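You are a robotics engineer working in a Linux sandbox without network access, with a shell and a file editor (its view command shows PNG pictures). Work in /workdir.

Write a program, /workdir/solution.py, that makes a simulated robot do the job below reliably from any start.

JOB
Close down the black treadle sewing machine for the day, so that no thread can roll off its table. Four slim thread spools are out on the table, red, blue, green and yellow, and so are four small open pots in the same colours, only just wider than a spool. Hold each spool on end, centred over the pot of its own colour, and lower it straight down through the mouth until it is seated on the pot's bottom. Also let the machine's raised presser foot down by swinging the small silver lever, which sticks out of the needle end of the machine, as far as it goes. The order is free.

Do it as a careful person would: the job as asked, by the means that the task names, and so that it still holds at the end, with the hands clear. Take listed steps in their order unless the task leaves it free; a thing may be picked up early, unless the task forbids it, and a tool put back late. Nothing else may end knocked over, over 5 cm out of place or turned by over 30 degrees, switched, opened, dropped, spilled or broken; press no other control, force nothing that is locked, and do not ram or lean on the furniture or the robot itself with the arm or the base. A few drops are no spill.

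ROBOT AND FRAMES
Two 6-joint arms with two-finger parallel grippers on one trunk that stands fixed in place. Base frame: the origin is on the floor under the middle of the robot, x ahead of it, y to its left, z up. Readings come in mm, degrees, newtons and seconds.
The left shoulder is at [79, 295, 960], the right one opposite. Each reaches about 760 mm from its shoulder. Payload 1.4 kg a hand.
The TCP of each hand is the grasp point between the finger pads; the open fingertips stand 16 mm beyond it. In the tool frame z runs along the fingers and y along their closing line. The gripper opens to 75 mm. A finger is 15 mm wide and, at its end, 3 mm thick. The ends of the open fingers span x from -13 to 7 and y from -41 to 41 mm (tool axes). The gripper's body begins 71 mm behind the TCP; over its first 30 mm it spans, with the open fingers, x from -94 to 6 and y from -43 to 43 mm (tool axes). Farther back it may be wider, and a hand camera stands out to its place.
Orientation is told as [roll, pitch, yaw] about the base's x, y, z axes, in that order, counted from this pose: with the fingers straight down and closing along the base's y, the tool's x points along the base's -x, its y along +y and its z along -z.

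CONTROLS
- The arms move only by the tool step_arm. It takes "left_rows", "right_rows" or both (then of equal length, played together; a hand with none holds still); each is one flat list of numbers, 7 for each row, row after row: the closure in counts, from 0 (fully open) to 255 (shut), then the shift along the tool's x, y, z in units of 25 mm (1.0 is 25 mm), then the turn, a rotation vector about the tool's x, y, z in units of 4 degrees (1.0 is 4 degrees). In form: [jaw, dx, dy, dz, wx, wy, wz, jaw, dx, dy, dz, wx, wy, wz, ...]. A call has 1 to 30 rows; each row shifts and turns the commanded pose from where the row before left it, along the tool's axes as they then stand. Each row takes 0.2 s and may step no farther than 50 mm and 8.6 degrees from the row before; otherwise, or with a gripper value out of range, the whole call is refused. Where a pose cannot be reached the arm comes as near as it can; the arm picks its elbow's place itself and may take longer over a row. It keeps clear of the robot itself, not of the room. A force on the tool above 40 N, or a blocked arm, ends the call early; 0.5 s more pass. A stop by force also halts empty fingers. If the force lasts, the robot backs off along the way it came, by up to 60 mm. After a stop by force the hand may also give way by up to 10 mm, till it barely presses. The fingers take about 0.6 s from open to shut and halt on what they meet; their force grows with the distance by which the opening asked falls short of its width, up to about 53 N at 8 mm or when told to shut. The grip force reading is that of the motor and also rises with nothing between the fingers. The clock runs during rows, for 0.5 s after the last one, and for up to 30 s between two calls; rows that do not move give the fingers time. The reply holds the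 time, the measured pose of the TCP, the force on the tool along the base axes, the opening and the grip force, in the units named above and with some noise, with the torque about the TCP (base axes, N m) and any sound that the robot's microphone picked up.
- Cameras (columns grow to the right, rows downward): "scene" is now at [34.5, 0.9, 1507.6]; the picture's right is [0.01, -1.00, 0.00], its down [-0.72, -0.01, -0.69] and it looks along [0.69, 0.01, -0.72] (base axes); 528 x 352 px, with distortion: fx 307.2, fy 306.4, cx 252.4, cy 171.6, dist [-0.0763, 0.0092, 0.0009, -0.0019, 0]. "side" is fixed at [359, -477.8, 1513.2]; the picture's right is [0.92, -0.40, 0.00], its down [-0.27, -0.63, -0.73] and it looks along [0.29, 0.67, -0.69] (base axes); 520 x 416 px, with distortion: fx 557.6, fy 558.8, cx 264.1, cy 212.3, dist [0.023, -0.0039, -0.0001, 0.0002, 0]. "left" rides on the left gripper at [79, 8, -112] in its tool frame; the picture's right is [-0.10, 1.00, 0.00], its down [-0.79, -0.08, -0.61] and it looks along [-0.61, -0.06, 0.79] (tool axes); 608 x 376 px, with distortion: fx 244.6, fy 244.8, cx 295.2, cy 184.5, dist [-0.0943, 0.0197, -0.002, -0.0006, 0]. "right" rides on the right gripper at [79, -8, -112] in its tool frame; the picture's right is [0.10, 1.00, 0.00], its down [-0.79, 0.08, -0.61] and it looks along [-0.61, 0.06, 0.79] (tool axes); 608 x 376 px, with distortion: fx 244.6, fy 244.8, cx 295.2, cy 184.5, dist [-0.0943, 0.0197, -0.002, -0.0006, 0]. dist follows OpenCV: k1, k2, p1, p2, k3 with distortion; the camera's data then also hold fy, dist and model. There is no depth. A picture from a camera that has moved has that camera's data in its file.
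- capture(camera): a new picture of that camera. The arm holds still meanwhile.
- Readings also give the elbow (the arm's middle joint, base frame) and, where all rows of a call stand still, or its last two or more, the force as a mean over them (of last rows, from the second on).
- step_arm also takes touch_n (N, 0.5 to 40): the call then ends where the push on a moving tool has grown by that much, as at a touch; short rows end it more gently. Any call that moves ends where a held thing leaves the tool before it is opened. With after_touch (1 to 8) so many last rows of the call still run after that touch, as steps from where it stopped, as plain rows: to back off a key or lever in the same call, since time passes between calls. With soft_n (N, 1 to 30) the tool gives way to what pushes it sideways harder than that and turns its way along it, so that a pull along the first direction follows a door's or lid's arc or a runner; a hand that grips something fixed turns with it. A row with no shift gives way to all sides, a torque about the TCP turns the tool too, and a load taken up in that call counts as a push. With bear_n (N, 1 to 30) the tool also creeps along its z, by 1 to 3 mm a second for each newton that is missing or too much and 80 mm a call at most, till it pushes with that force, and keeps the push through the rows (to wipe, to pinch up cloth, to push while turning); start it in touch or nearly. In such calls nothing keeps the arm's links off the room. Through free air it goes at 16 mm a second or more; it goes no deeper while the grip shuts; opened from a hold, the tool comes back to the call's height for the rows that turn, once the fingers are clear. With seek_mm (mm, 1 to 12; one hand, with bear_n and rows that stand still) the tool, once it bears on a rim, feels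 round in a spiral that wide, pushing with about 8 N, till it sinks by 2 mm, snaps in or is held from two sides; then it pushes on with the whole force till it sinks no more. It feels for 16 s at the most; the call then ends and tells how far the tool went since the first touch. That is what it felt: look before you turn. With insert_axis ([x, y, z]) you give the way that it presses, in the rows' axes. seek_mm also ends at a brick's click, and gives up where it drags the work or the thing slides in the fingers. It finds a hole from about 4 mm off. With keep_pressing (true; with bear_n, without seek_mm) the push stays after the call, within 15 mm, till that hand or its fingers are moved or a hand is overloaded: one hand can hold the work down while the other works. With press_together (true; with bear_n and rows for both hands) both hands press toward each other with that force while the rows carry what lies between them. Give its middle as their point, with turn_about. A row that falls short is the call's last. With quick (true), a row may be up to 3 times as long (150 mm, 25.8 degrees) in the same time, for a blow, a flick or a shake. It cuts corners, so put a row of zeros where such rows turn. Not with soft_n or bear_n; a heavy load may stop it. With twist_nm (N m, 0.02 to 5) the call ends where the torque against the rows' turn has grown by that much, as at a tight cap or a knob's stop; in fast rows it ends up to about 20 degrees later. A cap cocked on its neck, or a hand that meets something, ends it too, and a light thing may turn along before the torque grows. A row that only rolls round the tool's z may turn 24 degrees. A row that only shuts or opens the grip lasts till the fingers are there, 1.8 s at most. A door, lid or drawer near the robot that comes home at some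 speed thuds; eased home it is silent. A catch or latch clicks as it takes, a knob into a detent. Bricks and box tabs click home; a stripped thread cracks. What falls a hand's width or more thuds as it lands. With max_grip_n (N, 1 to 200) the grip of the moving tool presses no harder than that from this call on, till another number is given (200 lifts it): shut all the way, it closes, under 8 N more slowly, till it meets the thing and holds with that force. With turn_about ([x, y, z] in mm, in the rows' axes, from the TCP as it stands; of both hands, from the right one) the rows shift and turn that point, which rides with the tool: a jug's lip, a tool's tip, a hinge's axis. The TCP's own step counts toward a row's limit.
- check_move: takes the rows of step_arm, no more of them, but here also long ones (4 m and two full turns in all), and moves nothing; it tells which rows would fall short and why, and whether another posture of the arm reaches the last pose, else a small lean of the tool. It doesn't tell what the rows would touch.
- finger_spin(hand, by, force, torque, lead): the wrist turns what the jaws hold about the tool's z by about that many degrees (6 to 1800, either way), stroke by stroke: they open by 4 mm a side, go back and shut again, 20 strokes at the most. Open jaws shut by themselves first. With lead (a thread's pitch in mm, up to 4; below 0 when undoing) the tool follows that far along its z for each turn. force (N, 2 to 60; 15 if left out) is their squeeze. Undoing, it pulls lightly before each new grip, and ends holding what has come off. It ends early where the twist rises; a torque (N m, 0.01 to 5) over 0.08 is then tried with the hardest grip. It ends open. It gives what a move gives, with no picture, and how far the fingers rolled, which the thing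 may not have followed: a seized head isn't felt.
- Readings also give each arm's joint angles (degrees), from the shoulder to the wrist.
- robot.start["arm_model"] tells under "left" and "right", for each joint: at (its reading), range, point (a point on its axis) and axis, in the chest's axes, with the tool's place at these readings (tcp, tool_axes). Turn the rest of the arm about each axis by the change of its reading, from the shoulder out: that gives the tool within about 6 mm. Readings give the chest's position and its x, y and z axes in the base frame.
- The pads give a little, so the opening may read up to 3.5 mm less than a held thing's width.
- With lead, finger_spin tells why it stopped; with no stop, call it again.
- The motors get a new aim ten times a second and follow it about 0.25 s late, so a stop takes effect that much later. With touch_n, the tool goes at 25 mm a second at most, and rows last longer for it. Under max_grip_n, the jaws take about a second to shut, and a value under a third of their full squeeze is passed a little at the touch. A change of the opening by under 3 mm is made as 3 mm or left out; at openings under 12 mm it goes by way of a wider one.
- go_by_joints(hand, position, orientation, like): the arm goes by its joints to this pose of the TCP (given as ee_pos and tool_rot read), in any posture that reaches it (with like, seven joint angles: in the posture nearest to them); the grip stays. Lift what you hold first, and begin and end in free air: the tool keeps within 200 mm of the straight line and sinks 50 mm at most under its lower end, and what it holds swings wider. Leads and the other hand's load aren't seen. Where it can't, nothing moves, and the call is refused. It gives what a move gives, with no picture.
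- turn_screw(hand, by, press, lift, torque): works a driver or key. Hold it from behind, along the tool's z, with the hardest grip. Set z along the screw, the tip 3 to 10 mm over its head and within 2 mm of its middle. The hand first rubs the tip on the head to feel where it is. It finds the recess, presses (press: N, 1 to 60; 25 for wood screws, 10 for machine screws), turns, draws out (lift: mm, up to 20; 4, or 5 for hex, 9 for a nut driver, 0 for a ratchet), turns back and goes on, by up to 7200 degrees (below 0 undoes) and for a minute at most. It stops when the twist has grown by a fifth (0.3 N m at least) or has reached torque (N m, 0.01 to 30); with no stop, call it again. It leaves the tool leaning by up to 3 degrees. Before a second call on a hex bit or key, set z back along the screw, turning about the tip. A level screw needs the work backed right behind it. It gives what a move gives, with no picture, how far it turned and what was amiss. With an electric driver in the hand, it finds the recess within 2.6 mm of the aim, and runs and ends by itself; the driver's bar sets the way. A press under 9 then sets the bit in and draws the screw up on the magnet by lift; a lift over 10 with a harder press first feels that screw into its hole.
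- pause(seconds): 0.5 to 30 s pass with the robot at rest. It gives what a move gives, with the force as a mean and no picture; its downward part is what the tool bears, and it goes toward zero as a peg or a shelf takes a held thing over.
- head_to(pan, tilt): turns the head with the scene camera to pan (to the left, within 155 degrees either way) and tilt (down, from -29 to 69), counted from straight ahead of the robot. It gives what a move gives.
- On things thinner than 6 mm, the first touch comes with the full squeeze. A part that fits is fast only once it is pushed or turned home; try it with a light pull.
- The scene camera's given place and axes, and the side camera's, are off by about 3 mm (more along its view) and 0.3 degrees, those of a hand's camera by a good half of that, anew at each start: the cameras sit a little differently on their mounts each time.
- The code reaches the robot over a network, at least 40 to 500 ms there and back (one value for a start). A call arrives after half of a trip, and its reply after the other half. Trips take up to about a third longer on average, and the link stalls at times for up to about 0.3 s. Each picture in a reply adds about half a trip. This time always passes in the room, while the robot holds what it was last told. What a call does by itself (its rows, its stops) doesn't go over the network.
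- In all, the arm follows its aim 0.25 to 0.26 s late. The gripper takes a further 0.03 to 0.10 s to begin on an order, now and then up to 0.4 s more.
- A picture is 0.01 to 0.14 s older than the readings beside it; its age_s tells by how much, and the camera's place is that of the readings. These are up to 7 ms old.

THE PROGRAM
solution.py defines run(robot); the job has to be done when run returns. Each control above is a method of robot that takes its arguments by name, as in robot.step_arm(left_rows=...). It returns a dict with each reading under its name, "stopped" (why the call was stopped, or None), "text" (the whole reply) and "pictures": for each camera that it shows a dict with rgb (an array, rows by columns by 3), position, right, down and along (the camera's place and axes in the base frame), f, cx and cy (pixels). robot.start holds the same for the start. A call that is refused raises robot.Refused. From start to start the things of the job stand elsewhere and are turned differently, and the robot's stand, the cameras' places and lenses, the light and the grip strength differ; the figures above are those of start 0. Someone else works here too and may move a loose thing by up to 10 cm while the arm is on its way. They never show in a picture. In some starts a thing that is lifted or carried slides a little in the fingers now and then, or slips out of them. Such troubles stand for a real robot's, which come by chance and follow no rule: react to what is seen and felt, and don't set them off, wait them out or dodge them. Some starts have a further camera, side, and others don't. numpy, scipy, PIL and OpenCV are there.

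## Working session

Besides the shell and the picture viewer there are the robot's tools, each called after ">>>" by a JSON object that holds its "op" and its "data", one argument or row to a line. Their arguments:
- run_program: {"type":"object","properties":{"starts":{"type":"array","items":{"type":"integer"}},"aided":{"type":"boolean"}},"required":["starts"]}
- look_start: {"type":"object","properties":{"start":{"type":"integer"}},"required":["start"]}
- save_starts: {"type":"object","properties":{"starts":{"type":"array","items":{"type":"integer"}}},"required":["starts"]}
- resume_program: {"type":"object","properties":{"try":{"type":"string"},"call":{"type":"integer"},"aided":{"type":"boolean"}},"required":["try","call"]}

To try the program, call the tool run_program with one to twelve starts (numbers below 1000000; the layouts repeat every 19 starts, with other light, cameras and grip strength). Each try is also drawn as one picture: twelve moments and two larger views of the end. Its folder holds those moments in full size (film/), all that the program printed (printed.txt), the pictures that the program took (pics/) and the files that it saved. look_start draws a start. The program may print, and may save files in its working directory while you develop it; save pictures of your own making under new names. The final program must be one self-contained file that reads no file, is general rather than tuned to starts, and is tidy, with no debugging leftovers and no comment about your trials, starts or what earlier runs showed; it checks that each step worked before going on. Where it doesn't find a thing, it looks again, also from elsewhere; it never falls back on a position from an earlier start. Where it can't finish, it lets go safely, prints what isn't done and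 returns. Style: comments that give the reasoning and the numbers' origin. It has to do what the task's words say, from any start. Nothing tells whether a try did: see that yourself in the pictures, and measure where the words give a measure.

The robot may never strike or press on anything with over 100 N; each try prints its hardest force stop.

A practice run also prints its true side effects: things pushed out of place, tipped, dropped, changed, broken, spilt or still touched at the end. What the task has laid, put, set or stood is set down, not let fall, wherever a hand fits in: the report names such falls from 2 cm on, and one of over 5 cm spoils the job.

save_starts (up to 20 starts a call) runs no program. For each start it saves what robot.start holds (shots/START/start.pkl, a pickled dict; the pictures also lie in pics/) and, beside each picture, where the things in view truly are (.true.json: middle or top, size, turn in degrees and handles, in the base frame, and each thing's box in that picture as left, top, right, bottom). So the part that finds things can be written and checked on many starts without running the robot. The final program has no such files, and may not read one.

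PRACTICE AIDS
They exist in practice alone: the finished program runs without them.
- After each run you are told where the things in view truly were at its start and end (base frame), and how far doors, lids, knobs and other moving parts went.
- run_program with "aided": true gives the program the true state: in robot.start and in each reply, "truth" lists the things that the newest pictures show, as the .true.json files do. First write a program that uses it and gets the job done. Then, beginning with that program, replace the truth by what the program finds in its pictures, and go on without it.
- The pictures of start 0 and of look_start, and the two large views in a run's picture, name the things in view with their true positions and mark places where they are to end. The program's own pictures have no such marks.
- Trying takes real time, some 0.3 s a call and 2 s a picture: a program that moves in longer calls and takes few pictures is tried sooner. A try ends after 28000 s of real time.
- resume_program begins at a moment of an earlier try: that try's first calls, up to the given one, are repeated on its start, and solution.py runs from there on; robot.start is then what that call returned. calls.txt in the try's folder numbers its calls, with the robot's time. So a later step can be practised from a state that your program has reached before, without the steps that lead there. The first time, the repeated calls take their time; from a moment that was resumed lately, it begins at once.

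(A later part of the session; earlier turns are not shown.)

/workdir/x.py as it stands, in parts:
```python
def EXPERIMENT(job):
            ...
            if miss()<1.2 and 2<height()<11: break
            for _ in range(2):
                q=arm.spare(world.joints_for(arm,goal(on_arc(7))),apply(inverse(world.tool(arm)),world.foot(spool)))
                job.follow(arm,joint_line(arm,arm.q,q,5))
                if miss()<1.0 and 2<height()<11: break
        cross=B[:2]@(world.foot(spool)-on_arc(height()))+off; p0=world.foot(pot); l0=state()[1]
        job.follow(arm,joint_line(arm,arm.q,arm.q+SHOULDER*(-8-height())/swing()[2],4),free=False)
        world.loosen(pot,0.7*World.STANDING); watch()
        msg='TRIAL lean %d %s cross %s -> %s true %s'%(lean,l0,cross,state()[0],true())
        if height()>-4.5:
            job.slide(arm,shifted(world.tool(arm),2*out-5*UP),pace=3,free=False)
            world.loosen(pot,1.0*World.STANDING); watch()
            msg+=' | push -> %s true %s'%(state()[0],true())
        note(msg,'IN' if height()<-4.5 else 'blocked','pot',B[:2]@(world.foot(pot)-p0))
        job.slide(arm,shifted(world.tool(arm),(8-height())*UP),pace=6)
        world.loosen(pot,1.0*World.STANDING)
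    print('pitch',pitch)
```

>>> {"op": "run_program", "data": {
  "starts": [1,4,7,10,12,15],
  "aided": true
}}

```text
start 1: the program ran to its end; ended at 338 s after 227 calls; force stops 0; side effects: spare spool is still touched; picture: runs/014_start1/film.png
truly, at the start (base frame, mm): thread spool middle [473.0, 98.0, 788.0], turned 24.0 degrees; bead pot middle [443.0, 35.0, 779.0], turned -114.0 degrees; thread spool middle [537.0, 46.0, 788.0], turned 12.0 degrees; bead pot middle [513.0, -5.0, 779.0], turned 85.0 degrees; thread spool middle [598.0, -8.0, 788.0], turned 88.0 degrees; bead pot middle [580.0, -66.0, 779.0], turned 173.0 degrees; thread spool middle [673.0, -100.0, 788.0], turned -13.0 degrees; bead pot middle [653.0, -165.0, 779.0], turned -96.0 degrees; treadle machine foot lever middle [687.0, 123.0, 847.0], turned to 50.0 degrees (shut 0.0, open 50.0); red sash middle [254.0, 276.0, 727.0], its own corners [[176.0, 273.0, 605.0], [292.0, 155.0, 761.0], [386.0, 223.0, 762.0], [258.0, 350.0, 627.0]], 54% lying open; tied bundle middle [436.0, 390.0, 798.0], turned -45.0 degrees; treadle machine needle bar middle [718.0, 102.0, 881.0], slid to 0.0 (shut 0.0, open 28.0)
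truly, at the end (base frame, mm): thread spool middle [473.0, 98.0, 788.0], turned 24.0 degrees; bead pot middle [443.0, 35.0, 779.0], turned -114.0 degrees; thread spool middle [537.0, 46.0, 788.0], turned 12.0 degrees; bead pot middle [513.0, -5.0, 779.0], turned 85.0 degrees; thread spool middle [612.0, -54.0, 838.0], turned 87.0 degrees; bead pot middle [605.0, -57.0, 779.0], turned -174.0 degrees; thread spool middle [673.0, -100.0, 788.0], turned -13.0 degrees; bead pot middle [653.0, -165.0, 779.0], turned -96.0 degrees; treadle machine foot lever middle [687.0, 123.0, 847.0], turned to 50.0 degrees (shut 0.0, open 50.0); bobbin middle [767.0, -32.0, 771.0], turned -45.0 degrees; treadle machine needle bar middle [718.0, 102.0, 881.0], slid to 0.0 (shut 0.0, open 28.0); rag ball middle [709.0, 257.0, 799.0], turned -45.0 degrees; tied bundle middle [436.0, 390.0, 798.0], turned -45.0 degrees; treadle machine presser foot middle [728.0, 113.0, 787.0], slid to 11.5 (shut 0.0, open 12.0); thread cop middle [782.0, -206.0, 876.0], turned -45.0 degrees; thread cop middle [778.0, -206.0, 921.0], turned -45.0 degrees
truly, parts that move: treadle machine foot lever turns from 0 (shut) to 50 (open) degrees: 50 at the start, 50 to 50 on the way, 50 at the end; treadle machine needle bar slides from 0 (shut) to 28 (open) mm: 0 at the start, 0 to 0 on the way, 0 at the end; treadle machine presser foot slides from 0 (shut) to 12 (open) mm: 11.5 at the start, 11.5 to 11.5 on the way, 11.5 at the end
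pitch 40

start 4: the program ran to its end; ended at 344 s after 205 calls; force stops 0; side effects: spare spool is still touched; picture: runs/014_start4/film.png
truly, at the start (base frame, mm): thread spool middle [539.0, 93.0, 788.0], turned 163.0 degrees; bead pot middle [479.0, 65.0, 779.0], turned -138.0 degrees; thread spool middle [629.0, -3.0, 788.0], turned 48.0 degrees; bead pot middle [547.0, -46.0, 779.0], turned 37.0 degrees; thread spool middle [677.0, -56.0, 788.0], turned -70.0 degrees; bead pot middle [630.0, -99.0, 779.0], turned -53.0 degrees; thread spool middle [709.0, -88.0, 788.0], turned 144.0 degrees; bead pot middle [682.0, -179.0, 779.0], turned 156.0 degrees; treadle machine foot lever middle [722.0, 88.0, 847.0], turned to 50.0 degrees (shut 0.0, open 50.0); tied bundle middle [471.0, 355.0, 798.0], turned -45.0 degrees; red sash middle [289.0, 241.0, 727.0], its own corners [[211.0, 238.0, 605.0], [327.0, 120.0, 761.0], [421.0, 188.0, 762.0], [294.0, 315.0, 627.0]], 54% lying open; pattern box middle [653.0, 413.0, 812.0], turned -45.0 degrees
truly, at the end (base frame, mm): thread spool middle [539.0, 93.0, 788.0], turned 163.0 degrees; bead pot middle [479.0, 65.0, 779.0], turned -138.0 degrees; thread spool middle [555.0, -43.0, 835.0], turned 57.0 degrees; bead pot middle [550.0, -46.0, 779.0], turned 46.0 degrees; thread spool middle [677.0, -56.0, 788.0], turned -70.0 degrees; bead pot middle [630.0, -99.0, 779.0], turned -53.0 degrees; thread spool middle [709.0, -88.0, 788.0], turned 144.0 degrees; bead pot middle [682.0, -179.0, 779.0], turned 156.0 degrees; treadle machine foot lever middle [722.0, 88.0, 847.0], turned to 50.0 degrees (shut 0.0, open 50.0); treadle machine needle bar middle [753.0, 67.0, 881.0],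 slid to 0.0 (shut 0.0, open 28.0); tied bundle middle [471.0, 355.0, 798.0], turned -45.0 degrees; treadle machine presser foot middle [764.0, 78.0, 787.0], slid to 11.5 (shut 0.0, open 12.0); bobbin middle [803.0, -67.0, 771.0], turned -45.0 degrees; red sash middle [289.0, 241.0, 727.0], its own corners [[211.0, 238.0, 605.0], [327.0, 120.0, 761.0], [421.0, 188.0, 762.0], [294.0, 315.0, 627.0]], 54% lying open; rag ball middle [744.0, 222.0, 799.0], turned -45.0 degrees; thread cop middle [818.0, -241.0, 876.0], turned -45.0 degrees
truly, parts that move: treadle machine foot lever turns from 0 (shut) to 50 (open) degrees: 50 at the start, 50 to 50 on the way, 50 at the end; treadle machine needle bar slides from 0 (shut) to 28 (open) mm: 0 at the start, 0 to 0 on the way, 0 at the end; treadle machine presser foot slides from 0 (shut) to 12 (open) mm: 11.5 at the start, 11.5 to 11.5 on the way, 11.5 at the end; treadle machine stitch dial turns from 0 (shut) to 140 (open) degrees: 0 at the start, 0 to 0 on the way, 0 at the end
pitch 45

start 7: the program ran to its end; ended at 40 s after 21 calls; force stops 0; side effects: none; picture: runs/014_start7/film.png
truly, at the start (base frame, mm): thread spool middle [507.0, 148.0, 788.0], turned 174.0 degrees; bead pot middle [438.0, 156.0, 779.0], turned 176.0 degrees; thread spool middle [571.0, 113.0, 788.0], turned -75.0 degrees; bead pot middle [527.0, 62.0, 779.0], turned -122.0 degrees; thread spool middle [619.0, 84.0, 788.0], turned 163.0 degrees; bead pot middle [591.0, 40.0, 779.0], turned 25.0 degrees; thread spool middle [687.0, -20.0, 788.0], turned -158.0 degrees; bead pot middle [680.0, -107.0, 779.0], turned 95.0 degrees; treadle machine foot lever middle [686.0, 194.0, 847.0], turned to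 50.0 degrees (shut 0.0, open 50.0); red sash middle [254.0, 347.0, 727.0], its own corners [[176.0, 344.0, 605.0], [292.0, 226.0, 761.0], [386.0, 294.0, 762.0], [258.0, 421.0, 627.0]], 54% lying open; tied bundle middle [436.0, 461.0, 798.0], turned -45.0 degrees; treadle machine needle bar middle [718.0, 173.0, 881.0], slid to 0.0 (shut 0.0, open 28.0)
truly, at the end (base frame, mm): thread spool middle [507.0, 148.0, 788.0], turned 174.0 degrees; bead pot middle [438.0, 156.0, 779.0], turned 176.0 degrees; thread spool middle [571.0, 113.0, 788.0], turned -75.0 degrees; bead pot middle [527.0, 62.0, 779.0], turned -122.0 degrees; thread spool middle [619.0, 84.0, 788.0], turned 163.0 degrees; bead pot middle [591.0, 40.0, 779.0], turned 25.0 degrees; thread spool middle [687.0, -20.0, 788.0], turned -158.0 degrees; bead pot middle [680.0, -107.0, 779.0], turned 95.0 degrees; treadle machine foot lever middle [686.0, 194.0, 847.0], turned to 50.0 degrees (shut 0.0, open 50.0); treadle machine needle bar middle [718.0, 173.0, 881.0], slid to 0.0 (shut 0.0, open 28.0); treadle machine presser foot middle [728.0, 184.0, 787.0], slid to 11.5 (shut 0.0, open 12.0); bobbin middle [767.0, 39.0, 771.0], turned -45.0 degrees; thread cop middle [761.0, -182.0, 921.0], turned -45.0 degrees; thread cop middle [759.0, -179.0, 876.0], turned -45.0 degrees; thread cop middle [778.0, -135.0, 921.0], turned -45.0 degrees; thread cop middle [757.0, -175.0, 831.0], turned -45.0 degrees
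truly, parts that move: treadle machine foot lever turns from 0 (shut) to 50 (open) degrees: 50 at the start, 50 to 50 on the way, 50 at the end; treadle machine needle bar slides from 0 (shut) to 28 (open) mm: 0 at the start, 0 to 0 on the way, 0 at the end; treadle machine presser foot slides from 0 (shut) to 12 (open) mm: 11.5 at the start, 11.5 to 11.5 on the way, 11.5 at the end
EXC Trouble('the left arm is at the end of its reach')

start 10: the program ran to its end; ended at 303 s after 216 calls; force stops 0; side effects: spare spool is still touched; picture: runs/014_start10/film.png
truly, at the start (base frame, mm): thread spool middle [499.0, 105.0, 788.0], turned 46.0 degrees; bead pot middle [507.0, 50.0, 779.0], turned 121.0 degrees; thread spool middle [581.0, 2.0, 788.0], turned 135.0 degrees; bead pot middle [505.0, -15.0, 779.0], turned -58.0 degrees; thread spool middle [574.0, -121.0, 788.0], turned -44.0 degrees; bead pot middle [489.0, -83.0, 779.0], turned -10.0 degrees; thread spool middle [564.0, -199.0, 788.0], turned 49.0 degrees; bead pot middle [476.0, -211.0, 779.0], turned 18.0 degrees; treadle machine foot lever middle [723.0, -48.0, 847.0], turned to 50.0 degrees (shut 0.0, open 50.0); thread cop middle [509.0, -368.0, 921.0], turned -90.0 degrees; thread cop middle [510.0, -363.0, 876.0], turned -90.0 degrees; thread cop middle [554.0, -346.0, 921.0], turned -90.0 degrees; thread cop middle [511.0, -359.0, 831.0], turned -90.0 degrees; tall plastic jar middle [538.0, -370.0, 887.0], turned -90.0 degrees; thread cop middle [558.0, -348.0, 876.0], turned -90.0 degrees; thread cop middle [551.0, -396.0, 921.0], turned -90.0 degrees
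truly, at the end (base frame, mm): thread spool middle [532.0, 46.0, 840.0], turned 82.0 degrees; bead pot middle [528.0, 49.0, 779.0], turned 108.0 degrees; thread spool middle [581.0, 2.0, 788.0], turned 135.0 degrees; bead pot middle [505.0, -15.0, 779.0], turned -58.0 degrees; thread spool middle [574.0, -121.0, 788.0], turned -44.0 degrees; bead pot middle [489.0, -83.0, 779.0], turned -10.0 degrees; thread spool middle [564.0, -199.0, 788.0], turned 49.0 degrees; bead pot middle [476.0, -211.0, 779.0], turned 18.0 degrees; treadle machine foot lever middle [723.0, -48.0, 847.0], turned to 50.0 degrees (shut 0.0, open 50.0); treadle machine needle bar middle [730.0, -85.0, 881.0], slid to 0.0 (shut 0.0, open 28.0); treadle machine presser foot middle [745.0, -85.0, 787.0], slid to 11.5 (shut 0.0, open 12.0); rag ball middle [833.0, 30.0, 799.0], turned -90.0 degrees; bobbin middle [670.0, -215.0, 771.0], turned -90.0 degrees; thread cop middle [511.0, -359.0, 831.0], turned -90.0 degrees; thread cop middle [510.0, -363.0, 876.0], turned -90.0 degrees; tied bundle middle [734.0, 317.0, 798.0], turned -90.0 degrees
truly, parts that move: treadle machine foot lever turns from 0 (shut) to 50 (open) degrees: 50 at the start, 50 to 50 on the way, 50 at the end; treadle machine needle bar slides from 0 (shut) to 28 (open) mm: 0 at the start, 0 to 0 on the way, 0 at the end; treadle machine presser foot slides from 0 (shut) to 12 (open) mm: 11.5 at the start, 11.5 to 11.5 on the way, 11.5 at the end
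pitch 30

start 12: the program ran to its end; ended at 118 s after 62 calls; force stops 0; side effects: spare spool is still touched; picture: runs/014_start12/film.png
truly, at the start (base frame, mm): thread spool middle [592.0, 94.0, 788.0], turned -15.0 degrees; bead pot middle [513.0, 110.0, 779.0], turned -142.0 degrees; thread spool middle [585.0, 18.0, 788.0], turned -13.0 degrees; bead pot middle [476.0, 15.0, 779.0], turned 2.0 degrees; thread spool middle [587.0, -124.0, 788.0], turned 40.0 degrees; bead pot middle [510.0, -87.0, 779.0], turned -99.0 degrees; thread spool middle [550.0, -223.0, 788.0], turned -145.0 degrees; bead pot middle [494.0, -205.0, 779.0], turned -67.0 degrees; treadle machine foot lever middle [723.0, -48.0, 847.0], turned to 50.0 degrees (shut 0.0, open 50.0); thread cop middle [509.0, -368.0, 921.0], turned -90.0 degrees; thread cop middle [510.0, -363.0, 876.0], turned -90.0 degrees; thread cop middle [554.0, -346.0, 921.0], turned -90.0 degrees; thread cop middle [511.0, -359.0, 831.0], turned -90.0 degrees; thread cop middle [558.0, -348.0, 876.0], turned -90.0 degrees; tall plastic jar middle [538.0, -370.0, 887.0], turned -90.0 degrees; thread cop middle [551.0, -396.0, 921.0], turned -90.0 degrees
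truly, at the end (base frame, mm): thread spool middle [510.0, 111.0, 826.0], turned -22.0 degrees; bead pot middle [511.0, 111.0, 779.0], turned -143.0 degrees; thread spool middle [585.0, 18.0, 788.0], turned -13.0 degrees; bead pot middle [476.0, 15.0, 779.0], turned 2.0 degrees; thread spool middle [587.0, -124.0, 788.0], turned 40.0 degrees; bead pot middle [510.0, -87.0, 779.0], turned -99.0 degrees; thread spool middle [550.0, -223.0, 788.0], turned -145.0 degrees; bead pot middle [494.0, -205.0, 779.0], turned -67.0 degrees; treadle machine foot lever middle [723.0, -48.0, 847.0], turned to 50.0 degrees (shut 0.0, open 50.0); treadle machine needle bar middle [730.0, -85.0, 881.0], slid to 0.0 (shut 0.0, open 28.0); bobbin middle [670.0, -215.0, 771.0], turned -90.0 degrees; thread cop middle [554.0, -346.0, 921.0], turned -90.0 degrees; thread cop middle [558.0, -348.0, 876.0], turned -90.0 degrees; red sash middle [525.0, 366.0, 727.0], its own corners [[468.0, 419.0, 605.0], [466.0, 254.0, 761.0], [581.0, 235.0, 762.0], [581.0, 415.0, 627.0]], 54% lying open; thread cop middle [510.0, -363.0, 876.0], turned -90.0 degrees; thread cop middle [509.0, -368.0, 921.0], turned -90.0 degrees
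truly, parts that move: treadle machine foot lever turns from 0 (shut) to 50 (open) degrees: 50 at the start, 50 to 50 on the way, 50 at the end; treadle machine needle bar slides from 0 (shut) to 28 (open) mm: 0 at the start, 0 to 0 on the way, 0 at the end; treadle machine presser foot slides from 0 (shut) to 12 (open) mm: 11.5 at the start, 11.5 to 11.5 on the way, 11.5 at the end
EXC Trouble('the left arm is at the end of its reach')

start 15: the program ran to its end; ended at 106 s after 54 calls; force stops 0; side effects: spare spool is still touched; picture: runs/014_start15/film.png
truly, at the start (base frame, mm): thread spool middle [556.0, 45.0, 788.0], turned -152.0 degrees; bead pot middle [492.0, 9.0, 779.0], turned -75.0 degrees; thread spool middle [594.0, 14.0, 788.0], turned -45.0 degrees; bead pot middle [544.0, -54.0, 779.0], turned -26.0 degrees; thread spool middle [667.0, -30.0, 788.0], turned -142.0 degrees; bead pot middle [611.0, -79.0, 779.0], turned -28.0 degrees; thread spool middle [696.0, -133.0, 788.0], turned 16.0 degrees; bead pot middle [688.0, -211.0, 779.0], turned -50.0 degrees; treadle machine foot lever middle [722.0, 88.0, 847.0], turned to 50.0 degrees (shut 0.0, open 50.0); red sash middle [289.0, 241.0, 727.0], its own corners [[211.0, 238.0, 605.0], [327.0, 120.0, 761.0], [421.0, 188.0, 762.0], [294.0, 315.0, 627.0]], 54% lying open; tied bundle middle [471.0, 355.0, 798.0], turned -45.0 degrees
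truly, at the end (base frame, mm): thread spool middle [556.0, 45.0, 788.0], turned -152.0 degrees; bead pot middle [492.0, 9.0, 779.0], turned -75.0 degrees; thread spool middle [548.0, -63.0, 833.0], turned -61.0 degrees; bead pot middle [548.0, -60.0, 779.0], turned -24.0 degrees; thread spool middle [667.0, -30.0, 788.0], turned -142.0 degrees; bead pot middle [611.0, -79.0, 779.0], turned -28.0 degrees; thread spool middle [696.0, -133.0, 788.0], turned 16.0 degrees; bead pot middle [688.0, -211.0, 779.0], turned -50.0 degrees; treadle machine foot lever middle [722.0, 88.0, 847.0], turned to 50.0 degrees (shut 0.0, open 50.0); treadle machine needle bar middle [753.0, 67.0, 881.0], slid to 0.0 (shut 0.0, open 28.0); treadle machine presser foot middle [764.0, 78.0, 787.0], slid to 11.5 (shut 0.0, open 12.0); bobbin middle [803.0, -67.0, 771.0], turned -45.0 degrees; thread cop middle [794.0, -285.0, 876.0], turned -45.0 degrees; thread cop middle [797.0, -289.0, 921.0], turned -45.0 degrees; thread cop middle [792.0, -281.0, 831.0], turned -45.0 degrees; thread cop middle [818.0, -241.0, 876.0], turned -45.0 degrees
truly, parts that move: treadle machine foot lever turns from 0 (shut) to 50 (open) degrees: 50 at the start, 50 to 50 on the way, 50 at the end; treadle machine needle bar slides from 0 (shut) to 28 (open) mm: 0 at the start, 0 to 0 on the way, 0 at the end; treadle machine presser foot slides from 0 (shut) to 12 (open) mm: 11.5 at the start, 11.5 to 11.5 on the way, 11.5 at the end
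EXC Trouble('the left arm is at the end of its reach')
```

```bash
cd /workdir; for d in runs/014*; do echo $d; grep -E "== take|TRIAL|TROUBLE|WALL|Error" $d/trace.txt | sed -E 's/ +/ /g; s/\[ /[/g; s/ \]/]/g; s/TRIAL lean //; s/ tilt//g'; done
```

```text
runs/014_start1
== take right green spool 28.3 40
4 [2. -0.6] cross [-0.9 -0.2] -> [0.1 -0.3 -1.] true [0.4 -0.5 -1.] 6/0 | push -> [1. 0.1 -6.9] true [0.9 0.4 -7.] 6/0 IN pot [1. -0.4]
7 [5.8 -0.1] cross [-0.7 -1.9] -> [1.7 -2.8 1.3] true [1. -3. 1.2] 10/0 | push -> [4.2 -3.1 1.4] true [4.1 -2.2 -0.9] 9/7 blocked pot [4.9 -0.5]
4 [2.7 0.1] cross [-0.5 -0.2] -> [1.2 -0.3 -0.5] true [1.5 -0.4 0.] 7/0 | push -> [1.2 0.3 -4.2] true [1.1 0.8 -4.] 7/0 blocked pot [2.7 -1.]
7 [5.8 0.6] cross [-0.3 -0.2] -> [0.6 -0.4 -0.4] true [1.1 -0.2 -0.8] 10/0 | push -> [1.5 0.1 -1.8] true [1.3 -0.2 -1.8] 10/0 blocked pot [3.4 -0.9]
0 [-1.5 1.] cross [-0.1 -0.4] -> [0.6 -0.7 -0.5] true [0.5 -0.5 0.] 4/0 | push -> [4.6 -0.9 0.1] true [4.3 -1. -1.] 3/3 blocked pot [3.5 -0.2]
4 [3. 0.7] cross [-2.6 -0.9] -> [-1.5 -1. -0.3] true [-1.9 -0.3 0.1] 8/0 | push -> [-0.1 -1. 0.4] true [0.1 -1.2 1.1] 7/0 blocked pot [2.8 -0.3]
7 [6.2 0.2] cross [-2.6 -1.5] -> [-1.4 -2.3 0.1] true [-1. -2.3 0.2] 10/0 | push -> [1.9 -2.1 1.2] true [1.8 -2.3 1.1] 9/0 blocked pot [3.5 -0.5]
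4 [3.4 0.1] cross [-1.3 0.] -> [0.6 0. -1.8] true [0.5 0.1 -0.9] 7/0 | push -> [1.2 0.6 -9.2] true [0.8 1. -8.9] 7/0 IN pot [1.1 -0.]
7 [6.1 -0.] cross [-2. 0.9] -> [1.1 0.9 -1.7] true [1.3 0.2 -1.8] 10/0 | push -> [1.5 0.7 -5.2] true [0.6 0.5 -4.8] 9/0 IN pot [3.6 0.4]
0 [-1.2 0.9] cross [-0.1 -0.7] -> [2.8 -1.4 -0.4] true [2.3 -1.4 -1.] 3/2 | push -> [5.7 -3. -0.2] true [5. -3.6 0.] 2/3 blocked pot [5.8 2.]
4 [3.2 -0.3] cross [-2.4 1.7] -> [-0.9 1.3 -0.6] true [-0.8 2. 0.1] 7/0 | push -> [1.6 0.8 -3.6] true [2.1 0.7 -3.] 7/0 blocked pot [3.2 1.6]
7 [6.7 -0.2] cross [-1.3 0.1] -> [0.6 -0.1 -2.8] true [1.1 0.2 -2.8] 11/0 | push -> [1.2 0.2 -5.1] true [0.4 0.6 -4.8] 11/0 IN pot [1.2 -0.3]
4 [3.7 0.1] cross [-1.1 -1.7] -> [0.5 -1.7 0.2] true [0.4 -2.2 0.1] 8/0 | push -> [1.5 -0.3 -0.1] true [1.4 -0.4 0.1] 8/0 blocked pot [3.4 -1.7]
7 [6.2 -0.1] cross [-1.5 0.2] -> [-0. 0.1 -1.6] true [-0.1 -0.3 -1.8] 11/0 | push -> [0.6 -0. -8.9] true [1.2 0.2 -8.8] 11/0 IN pot [0.5 0.2]
WALL 1201 cpu 35 {'go_by_joints': (6, 21), 'head_to': (1, 3), 'capture': (128, 274), 'step_arm': (92, 870)}
runs/014_start10
== take left red spool -59.8 30
4 [2.3 -0.5] cross [-1. -0.3] -> [-1. -0.3 -1.8] true [-0.3 -0.1 -0.9] 7/0 | push -> [1.4 -0.4 -5.5] true [1.3 -0.3 -4.] 6/0 IN pot [0.8 0.7]
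7 [5.9 -0.5] cross [-1.9 -0.8] -> [-0.5 -0.2 -1.7] true [-0.2 1. -0.8] 11/0 | push -> [1.2 -1. -5.6] true [1.2 0.6 -4.8] 10/0 IN pot [1.8 0.2]
4 [3.1 -0.5] cross [-0.8 1.] -> [0.2 1.2 -0.5] true [0.6 1.8 0.1] 8/0 | push -> [0.7 0.8 -0.3] true [1.4 1.1 0.1] 7/0 blocked pot [3.3 1.6]
7 [5.9 -0.2] cross [-1.5 -1.7] -> [-1.5 -1. -2.] true [-0.8 -0.6 -0.8] 11/0 | push -> [0.9 -0.9 -4.2] true [1.1 0.4 -2.8] 11/0 blocked pot [0.5 -0.1]
0 [-0.5 -0.1] cross [-0.4 0.4] -> [0. 0.6 -0.4] true [0.2 1.5 0.] 4/0 | push -> [1.1 0.3 -0.7] true [0.9 0.7 0.] 4/0 blocked pot [2.9 0.7]
4 [2.6 0.1] cross [-1.2 -0.9] -> [-0.8 -0.8 0.5] true [-0.4 -0.4 1.1] 8/0 | push -> [0.9 -1. -3.5] true [1.2 -1.6 -2.9] 8/0 blocked pot [0.7 -0.1]
7 [6.2 -0.2] cross [-2.1 0.4] -> [-1.4 0.7 -1.1] true [-1.3 0.3 -0.8] 11/0 | push -> [0.4 -0.2 -7.1] true [0.5 -0.9 -6.8] 11/0 IN pot [0.2 1.5]
4 [2.7 0.5] cross [0. 1.] -> [0.8 1.5 -0.4] true [1.9 0.9 0.1] 8/2 | push -> [1.2 0.2 -0.6] true [1.7 -0.4 0.1] 7/0 blocked pot [5. 1.8]
7 [5.6 0.3] cross [-1.2 -0.3] -> [-1. -0.2 -1.6] true [-0.5 -1. -0.8] 11/0 | push -> [0.9 -0.4 -7.4] true [1.5 0.1 -6.8] 10/0 IN pot [2.7 0.6]
0 [-0.3 0.9] cross [-1.2 -0.4] -> [-0.4 -0.3 -1.1] true [0.5 0.1 0.] 4/0 | push -> [0.3 -0.6 -6.8] true [0.7 -0.8 -6.] 5/0 IN pot [1.4 0.4]
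4 [2.8 0.6] cross [-1. -0.5] -> [-2. -0.6 -0.9] true [-1.9 -0.3 0.1] 7/0 | push -> [0.4 -0.3 -6.2] true [1.2 0.3 -4.9] 7/0 IN pot [0.8 -0.]
7 [5.4 0.5] cross [-1.6 -0.1] -> [-0.9 -0.3 -1.8] true [-0.1 0.4 -0.8] 11/0 | push -> [0.7 -0. -6.3] true [1.3 0. -5.8] 10/0 IN pot [1.6 0.2]
4 [3.2 -0.3] cross [-1.9 2.] -> [-0.9 2. -0.4] true [-0.3 3.4 1.1] 8/1 | push -> [1.9 2.8 -0.2] true [2.2 3.5 0.] 7/2 blocked pot [2.6 0.3]
7 [5.6 0.] cross [-0.8 -0.4] -> [-1.2 -0.3 -1.7] true [-0.2 0.6 -0.8] 11/0 | push -> [0.6 -0.5 -4.6] true [0.4 -0.3 -3.8] 11/0 IN pot [1.9 0.5]
WALL 1072 cpu 35 {'go_by_joints': (6, 19), 'head_to': (1, 3), 'capture': (122, 233), 'step_arm': (87, 785)}
runs/014_start12
== take left red spool -20.9 30
4 [3.1 0.1] cross [-3.1 0.8] -> [7.7 1.2 -1.1] true [3.5 0.6 0.4] 6/0 | push -> [11.1 0.4 -5.7] true [6.1 -0.4 -4.6] 6/0 IN pot [0.3 -0.2]
7 [8.8 0.4] cross [-2.9 -1.2] -> [-2.7 -0.8 -3.5] true [-5.9 -0.7 0.4] 24/0 | push -> [-1.7 -0.5 -3.6] true [-5.8 -0.6 0.4] 24/0 blocked pot [-1.2 -0.2]
WALL 387 cpu 11 {'go_by_joints': (6, 21), 'head_to': (1, 3), 'capture': (30, 74), 'step_arm': (25, 279)}
runs/014_start15
== take left blue spool -22.4 35
4 [3.2 -1.] cross [-0.8 -0.9] -> [-1.8 -1.5 -0.7] true [-1.4 -1.9 0.1] 4/0 | push -> [0.1 -1.2 -0.7] true [1.4 -1.7 -1.] 3/3 blocked pot [6.7 -2.2]
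WALL 318 cpu 9 {'go_by_joints': (6, 24), 'head_to': (2, 7), 'capture': (26, 68), 'step_arm': (20, 210)}
runs/014_start4
== take right blue spool 27.5 45
4 [2.8 0.6] cross [-1.4 -0.9] -> [-0.4 -1. -0.6] true [-0.7 -0.7 0.] 6/0 | push -> [0.7 -0.2 -5.3] true [0.5 -0.3 -4.9] 6/0 IN pot [1.6 -1.]
7 [6.3 0.7] cross [-2.1 1.] -> [-0. -0. -2.3] true [0.1 0. -1.8] 9/0 | push -> [0.5 -0. -7.6] true [-0. -0. -6.8] 9/0 IN pot [-0.7 1.3]
4 [2.8 1.4] cross [-1.4 -1.3] -> [-0.9 -1.5 -0.9] true [-1.3 -2.1 0.1] 6/0 | push -> [1. -0.1 -5.4] true [0.8 0.1 -4.9] 7/0 IN pot [1.1 -0.6]
7 [6.5 1.1] cross [-2. -0.6] -> [-1.1 -0.6 -0.9] true [-1.2 -0.6 0.2] 9/0 | push -> [0.4 0.1 -7.6] true [0. -0.1 -6.8] 10/0 IN pot [1.1 -0.6]
0 [-1.2 -0.2] cross [0.4 0.5] -> [0.4 0. -8.7] true [0.8 0.4 -8.] 3/0 IN pot [-2.5 0.1]
4 [2.9 -0.] cross [-0.6 0.4] -> [0.3 0.3 -2.1] true [-0.5 0.5 -0.9] 6/0 | push -> [1.1 0.8 -7.5] true [0.8 1. -6.9] 6/0 IN pot [1.2 0.2]
7 [5.8 0.2] cross [-1.4 -0.1] -> [-0.5 -0.3 -2.2] true [-0.2 -0.6 -0.8] 9/0 | push -> [1.1 -0. -6.9] true [0.3 0.2 -5.8] 9/0 IN pot [0.3 0.3]
4 [3.4 0.4] cross [-1.5 0.8] -> [0.4 0.5 -2.2] true [-0.7 0.2 -0.9] 7/0 | push -> [1.5 0.6 -7.1] true [0.6 0.5 -6.9] 7/0 IN pot [0.7 0.3]
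7 [6.1 0.3] cross [-1.8 -1.6] -> [-0.8 -2. -0.4] true [-0.6 -1.6 0.2] 9/0 | push -> [1. -0.8 -0.8] true [0.1 -0.8 0.2] 9/0 blocked pot [3.9 -1.5]
0 [-1.1 -0.] cross [-0.5 1.] -> [-0.2 1. -1.1] true [-0.8 0.5 0.] 2/0 | push -> [5.2 2. -0.7] true [4.5 1.3 0.] 2/0 blocked pot [1. 0.]
4 [2.9 1.1] cross [-1.3 -1.5] -> [-0.7 -1.7 -0.8] true [-0.6 -2.4 0.1] 7/0 | push -> [1.3 -1.2 -0.3] true [1.3 -1.2 1.1] 7/0 blocked pot [3.4 -0.6]
7 [6.1 0.9] cross [-2. 0.6] -> [-2.1 0.6 -0.9] true [-3.2 0.5 0.2] 10/0 | push -> [0.6 0.5 -6.] true [0.3 0.7 -4.7] 10/0 IN pot [-0.7 0.2]
4 [3. 0.7] cross [-1. -0.4] -> [-0.3 -0.9 -1.] true [-0.9 -0.9 0.1] 6/0 | push -> [1.2 0.3 -5.6] true [0.7 0.5 -4.9] 6/0 IN pot [0.8 0.]
7 [6.1 0.2] cross [-0.4 1.4] -> [-0.5 1.2 -1.4] true [-0.9 0.8 -0.8] 10/0 | push -> [1. 0.6 -4.4] true [0.2 0.2 -3.8] 9/0 blocked pot [3.8 0.8]
WALL 1163 cpu 37 {'go_by_joints': (6, 23), 'head_to': (1, 4), 'capture': (116, 304), 'step_arm': (82, 798)}
runs/014_start7
== take left green spool -2.5 35
TROUBLE in take the left arm is at the end of its reach
WALL 107 cpu 5 {'go_by_joints': (5, 14), 'head_to': (1, 2), 'capture': (8, 15), 'step_arm': (7, 71)}
```

```bash
cd /workdir && ls && wc -l src/*.py x.py && cat src/a_geometry.py src/b_arm.py
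```

```text
__pycache__
an1.py
an2.pkl
an2.py
an3.py
an4.pkl
an4.py
an5.py
build.sh
e1.py
e2.py
e3.py
exp_lib.py
kin.py
lib.py
mont.py
pics
replay.py
replay.txt
runs
shots
solution.py
src
start0
t1.py
t10.py
t11.py
t12.py
t2.py
t3.py
t4.py
t5.py
t6.py
t7.py
t8.py
t9.py
tr.py
tv.sh
tv2.sh
v
vis.py
x.py
x2.py
x3.py
  143 src/a_geometry.py
  171 src/b_arm.py
  152 src/c_picture.py
  326 src/d_world.py
  105 src/e_survey.py
  265 src/f_plan.py
  321 src/g_job.py
   90 src/z_dev.py
   54 x.py
 1627 total
"""Put four thread spools into their pots and let the sewing machine's presser foot down.

The arms' readings are some millimetres and degrees off, and a spool has only about 2.5 mm of
play in its pot. So one Kalman filter holds the places of the things together with the errors
of the arms and cameras, and every picture corrects it by the outlines of the things in view.
The arms move in short legs with a look after each. Units are mm, degrees and newtons.
"""
import functools
import itertools

import cv2
import numpy as np

UP = np.array([0.0, 0.0, 1.0])

# ---------------------------------------------------------------------------- the things
# Sizes measured on the things themselves. Round things are given as rings (radius, height).
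TABLE = 760.0
TABLE_HUE = np.array([0.05, -0.17])  # log of red and of blue to green, under a neutral camera
COLOURS = ("red", "blue", "green", "yellow")
SPOOL_R, SPOOL_H = 12.5, 56.0
POT_R, POT_H, POT_FLOOR = 17.0, 38.0, 4.0
RINGS = {
    "spool": np.array([[9.4, 3.0], [12.2, 6.2], [12.2, 50.2], [9.4, 53.5]]),  # the thread
    "core": np.array([[6.5, 53.0], [6.5, 56.0]]),                             # its pale tube
    "pot": np.array([[15.5, 0.6], [16.45, 38.3]]),
}
MOUTH_R = 15.2
JAR_R, JAR_MOUTH_R, JAR_H = 63.0, 50.0, 254.0

# The machine's frame lies on the table under the lever's pivot: x runs along the machine to
# the hand wheel, y to its back. Boxes are (lowest corner, highest corner).
BED_X, BED_Y, BED_H = (-33.0, 343.0), (-117.0, 63.0), 3.0
GOLD_ROWS_Y = (-103.0, 49.0)
TABLE_FRONT = -300.0
BARE_TABLE = np.array(list(itertools.product(range(-200, 250, 12), range(-280, -130, 12), [0.0])))
MACHINE_BOXES = np.array([
    [[-33, -117, 0], [343, 63, 5]],      # bed
    [[120, -115, 0], [200, -55, 20]],    # bobbin on its slide
    [[20, -48, 0], [48, -2, 87]],        # needle and presser foot
    [[9, -52, 87], [55, 8, 230]],        # head
    [[17, -78, 114], [50, -52, 200]],    # tension knob and take-up arm
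    [[55, -55, 130], [400, 10, 235]],    # arm and hand wheel
    [[235, -75, 0], [345, 30, 200]],     # pillar and stitch dial
    [[-135, 5, 0], [-30, 150, 80]],      # ball of rags
    [[-15, -76, 64], [4, 5, 135]],       # the lever, wherever it stands
], float)
# The lever turns about x. With the foot down its paddle lies level, this far from the pivot;
# with the foot raised it is swung down by 50 degrees.
PIVOT, PADDLE = np.array([-6.0, 0, 114]), np.array([0, -63.2, 16.5])
PADDLE_HALF, LEVER_SWING = np.array([8, 11, 3.0]), 50.0


class Trouble(Exception):
    """A step did not work; the text says what was seen or felt."""


# ---------------------------------------------------------------------------- poses
def unit(v):
    return v / (np.linalg.norm(v, axis=-1, keepdims=True) + 1e-12)


def ramp(x, low, high):
    return np.clip((x - low) / (high - low), 0, 1)


def turn(vector):
    """Rotation matrix of a rotation vector in degrees."""
    return cv2.Rodrigues(np.radians(np.asarray(vector, float)))[0]


def frame(position, rotation=np.eye(3)):
    pose = np.eye(4)
    pose[:3, :3], pose[:3, 3] = rotation, position
    return pose


def inverse(pose):
    return frame(-pose[:3, :3].T @ pose[:3, 3], pose[:3, :3].T)


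def twist(v):
    """Pose of a shift and a rotation vector."""
    return frame(v[:3], turn(v[3:]))


def untwist(pose):
    r = pose[:3, :3]
    sine = np.array([r[2, 1] - r[1, 2], r[0, 2] - r[2, 0], r[1, 0] - r[0, 1]]) / 2
    angle = np.arctan2(np.linalg.norm(sine), (np.trace(r) - 1) / 2)
    return np.r_[pose[:3, 3], np.degrees(angle) * sine / max(np.linalg.norm(sine), 1e-15)]


def apply(pose, points):
    return points @ pose[:3, :3].T + pose[:3, 3]


def shifted(pose, by):
    return frame(pose[:3, 3] + by, pose[:3, :3])


def turn_onto(a, b):
    """The least rotation that takes direction a to direction b."""
    axis = np.cross(a, b)
    return turn(unit(axis) * np.degrees(np.arctan2(np.linalg.norm(axis), a @ b)))


def jacobian(function, x, columns):
    base = function(x)
    result = np.zeros((len(base), len(x)))
    for k in columns:
        nudged = x.copy()
        nudged[k] += 1e-3
        result[:, k] = (function(nudged) - base) / 1e-3
    return base, result


FINGERS_DOWN = np.diag([-1.0, 1.0, -1.0])
LENS = {"left": np.array([79.0, 8, -112]), "right": np.array([79.0, -8, -112])}  # tool frame


def hand_axes(yaw, pitch):
    """Tool axes with the closing line level and the fingers raised by pitch towards yaw."""
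    return turn([0, 0, yaw]) @ turn([0, -pitch, 0]) @ FINGERS_DOWN


def hand_points(side, opening):
    """Points over the hand's surface in the tool frame, by part, for this opening."""
    def box(xs, ys, zs):
        return np.array(list(itertools.product(xs, ys, zs)), float)

    def finger(sign):  # a wedge, 3 mm thick at its end and 25 mm thick at its root
        return np.vstack([
            box(np.linspace(7, -10 - 60 * t, 2 + int(3 * t)),
                sign * (opening / 2 + np.array([0, 3 + 22 * t])), [16 - 76 * t])
            for t in np.linspace(0, 1, 8)])

    return {
        "finger": finger(1), "other finger": finger(-1),
        "body": box(np.linspace(-94, 6, 5), np.linspace(-43, 43, 5), (-66, -101)),
        "wrist": box((-90, -44, -10), (-36, 0, 36), (-135, -170, -210, -250)),
        "camera": LENS[side] + box((-10, 8, 26), (-18, 0, 18), (-26, -8, 10)),
    }


# ---------------------------------------------------------------------------- the arms
class Arm:
    """Kinematics of one arm, and moves by joint angles as they are read."""

    # Link sizes from robot.start["arm_model"].
    SHOULDER, UPPER, FORE, FORE_RISE, WRIST, HAND, HAND_OFFSET = 20, 264, 245, 60, 74, 166.4, 44
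    SCATTER = np.array([0.08, 0.13, 0.15, 0.2, 0.11, 0.11])  # of where each joint comes to rest
    STIFFNESS = np.array([80, 80, 80, 10, 10, 10.0])  # N m a radian, from torque against lag
    JOINTS = [0, 1, 3, 4, 5, 6]  # the readings hold a seventh joint that is not there

    def __init__(self, robot, side):
        self.robot, self.side = robot, side
        self.sign = 1 if side == "left" else -1
        self.base = np.round(robot.start["chest position"]) + [60, 300 * self.sign, 0]
        self.limits = np.array(robot.start["arm_model"][side]["range"])[self.JOINTS]
        # Friction: a joint comes to rest this far short of its command (moving down, moving
        # up). Measured in small steps, and kept up to date from every free move.
        self.lead = np.array([[-0.26, -1.03, -0.42, -0.38, -0.38, -0.3],
                              [0.26, 0.7, 0.3, 0.42, 0.38, 0.3]])
        self.jaw, self.partner = 0, None
        self.read(robot.start)
        self.command = self.q.copy()
        self.mount = inverse(self.fk(self.q)) @ picture_pose(robot.start["pictures"][side])
        self.mount[:3, 3] = LENS[side]

    def fk(self, q):
        q = np.radians(q)
        out = np.array([np.cos(q[0]), -self.sign * np.sin(q[0]), 0])
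        left = np.array([-out[1], out[0], 0])

        def dipped(angle):
            return np.cos(angle) * out - np.sin(angle) * UP

        dip = q[1] + q[2] - np.pi / 2
        along, across = dipped(dip + q[3]), dipped(dip + q[3] - np.pi / 2)
        wrist = (self.base + self.SHOULDER * out + self.UPPER * dipped(q[1] - np.pi / 2)
                 + self.FORE * dipped(dip) + self.FORE_RISE * dipped(dip - np.pi / 2)
                 + self.WRIST * along)
        z = np.sin(q[4]) * along - self.sign * np.cos(q[4]) * left
        level = np.sin(q[4]) * left + self.sign * np.cos(q[4]) * along
        y = np.cos(q[5]) * level - self.sign * np.sin(q[5]) * across
        x = -np.cos(q[5]) * across - self.sign * np.sin(q[5]) * level
        return frame(wrist + self.HAND * z + self.HAND_OFFSET * x, np.array([x, y, z]).T)

    def ik(self, pose):
        """Joint angles with the elbow up; beyond its reach the arm is laid straight."""
        x, y, z = pose[:3, :3].T
        wrist = pose[:3, 3] - self.HAND * z - self.HAND_OFFSET * x - self.base
        azimuth = np.arctan2(wrist[1], wrist[0])
        out = np.array([np.cos(azimuth), np.sin(azimuth), 0])
        left = np.array([-out[1], out[0], 0])
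        along = unit(z - (z @ left) * left)
        across = (along @ out) * UP - along[2] * out
        level = left * (z @ along) - along * (z @ left)
        reach = wrist - self.WRIST * along - self.SHOULDER * out
        span, fore = np.linalg.norm(reach), np.hypot(self.FORE, self.FORE_RISE)
        bend = np.arccos(np.clip((span ** 2 - self.UPPER ** 2 - fore ** 2)
                                 / (2 * self.UPPER * fore), -1, 1))
        shoulder = (np.arctan2(reach @ out, reach[2])
                    - np.arctan2(fore * np.sin(bend), self.UPPER + fore * np.cos(bend)))
        elbow = bend + np.arctan2(self.FORE_RISE, self.FORE)
        return np.degrees([
            -self.sign * azimuth, shoulder, elbow,
            np.arctan2(-along[2], along @ out) - shoulder - elbow + np.pi / 2,
            np.pi / 2 + self.sign * np.arcsin(z @ left),
            self.sign * np.arctan2(-y @ across, y @ level)])

    def slack(self, q):
        """Degrees left to the nearest joint stop, or to an elbow too straight to steer."""
        return min((q - self.limits[:, 0]).min(), (self.limits[:, 1] - q).min(), q[2] - 22)

    def straining(self, q, force):
        """The command under which the TCP, if held at q, pushes with this force."""
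        metres = np.degrees(jacobian(lambda v: self.fk(v)[:3, 3] / 1000, q, range(6))[1])
        return q + np.degrees(force @ metres / self.STIFFNESS)

    def read(self, reply):
        roll, pitch, yaw = reply[self.side + "_tool_rot"]
        axes = turn([0, 0, yaw]) @ turn([0, pitch, 0]) @ turn([roll, 0, 0]) @ FINGERS_DOWN
        # Angles and pose are each rounded to a tenth; together they give the joints more finely.
        pose = frame(reply[self.side + "_ee_pos"], axes)
        q = np.array(reply[self.side + "_joint angles"])[self.JOINTS]
        miss, J = jacobian(lambda v: untwist(inverse(pose) @ self.fk(v)) * np.repeat([0.4, 0.8], 3),
                           q, range(6))
        self.q = q - np.linalg.solve(J.T @ J + np.eye(6), J.T @ miss)
        self.opening = reply[self.side + "_grip_width"]
        self.force = np.array(reply.get(self.side + "_mean force")
                              or reply[self.side + "_wrist_force"])

    def hear(self, reply):
        self.read(reply)
        self.partner.read(reply)
        return reply

    def send(self, aims, **options):
        """Play these joint commands, one a row. Returns why the call was stopped, or None."""
        commands = []
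        for start, end in zip([self.command, *aims], aims):  # a row may step 50 mm, 8.6 degrees
            step = untwist(inverse(self.fk(start)) @ self.fk(end))
            parts = 1 + int(max(np.linalg.norm(step[:3]) / 42, np.linalg.norm(step[3:]) / 7))
            commands += list(np.linspace(start, end, parts + 1)[1:])
        for first in range(0, len(commands), 30):
            rows, last = [], self.fk(self.command)
            for q in commands[first:first + 30]:
                pose = self.fk(q)
                step = untwist(inverse(last) @ pose) / [25, 25, 25, 4, 4, 4]
                rows += [self.jaw] + step.tolist()
                last = pose
            reply = self.hear(self.robot.step_arm(**{self.side + "_rows": rows}, **options))
            if reply["stopped"]:
                self.command = self.q.copy()
                return reply["stopped"]
            self.command = q
        return None

    def follow(self, path, free=True, **options):
        """Go through these joint angles. Each command runs ahead by its joint's friction; that
        lead is put on gently, lest the joint jump, and taken off at the end, lest it creep."""
        path = np.array([self.q] * 2 + list(path) + [path[-1]])
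        ways = np.sign(np.diff(path, axis=0, prepend=[self.q]).round(6))
        for k in range(len(ways) - 2, -1, -1):  # before a joint moves, and after it has stopped
            ways[k] = np.where(ways[k], ways[k], ways[k + 1])
        for k in range(1, len(ways)):
            ways[k] = np.where(ways[k], ways[k], ways[k - 1])
        rest, band = self.lead.mean(axis=0), (self.lead[1] - self.lead[0]) / 2
        commands, share, start = [], np.zeros(6), self.q
        for q, way in zip(path, ways):
            share += np.clip(way - share, -0.5, 0.5)
            commands.append(q + rest + share * band)
        stopped = self.send(commands + [path[-1] + rest], **options)
        if free and not stopped:
            for j in np.flatnonzero(way * (path[-1] - start) > 0.1):
                side = int(way[j] > 0)
                self.lead[side, j] += 0.25 * np.clip(path[-1, j] - self.q[j], -0.4, 0.4)
        return stopped

    def spare(self, goal, point):
        """Joint angles that do as well as the goal's for a point of the tool, but move fewer
        joints: each joint that moves at all comes to rest a little off. A miss along the way
        that the shoulder would take the point counts only as one of height."""
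        def placing(q):
            pose = self.fk(q)
            spin = pose[:3, :3] @ untwist(inverse(self.fk(goal)) @ pose)[3:]
            return np.r_[apply(pose, point), spin]

        J, ways = jacobian(placing, goal, range(6))[1], []
        J[:2] -= np.outer(J[:2, 1] / J[2, 1], J[2])
        J /= np.array([0.4, 0.4, 2, 1.3, 1.3, 3])[:, None]  # misses that matter alike
        for moving in map(np.array, itertools.product((False, True), repeat=6)):
            off = np.where(moving, 0, self.q - goal)
            off[moving] = -np.linalg.pinv(J[:, moving]) @ J @ off
            scatter = J * (self.SCATTER + 0.05 * abs(goal + off - self.q))
            ways.append((((J @ off) ** 2).sum() + (scatter[:, moving] ** 2).sum(), goal + off))
        return min(ways, key=lambda way: way[0])[1]

    def go(self, pose):
        """Go to a pose as it is read. This also makes the command known exactly."""
        r = pose[:3, :3] @ FINGERS_DOWN
        angles = [np.arctan2(r[2, 1], r[2, 2]), -np.arcsin(r[2, 0]), np.arctan2(r[1, 0], r[0, 0])]
        self.hear(self.robot.go_by_joints(
            hand=self.side, position=pose[:3, 3].tolist(), orientation=np.degrees(angles).tolist(),
            like=np.insert(self.ik(pose), 2, 0).tolist()))
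        self.command = self.ik(pose)

    def grip(self, opening, force=None):
        """Set the opening in mm; with a force, shut on what is there (about a second)."""
        self.jaw = int(round(255 * (1 - opening / 75)))
        options = {"max_grip_n": force} if force else {}
        return self.send([self.command] * (7 if force else 3), **options)
```

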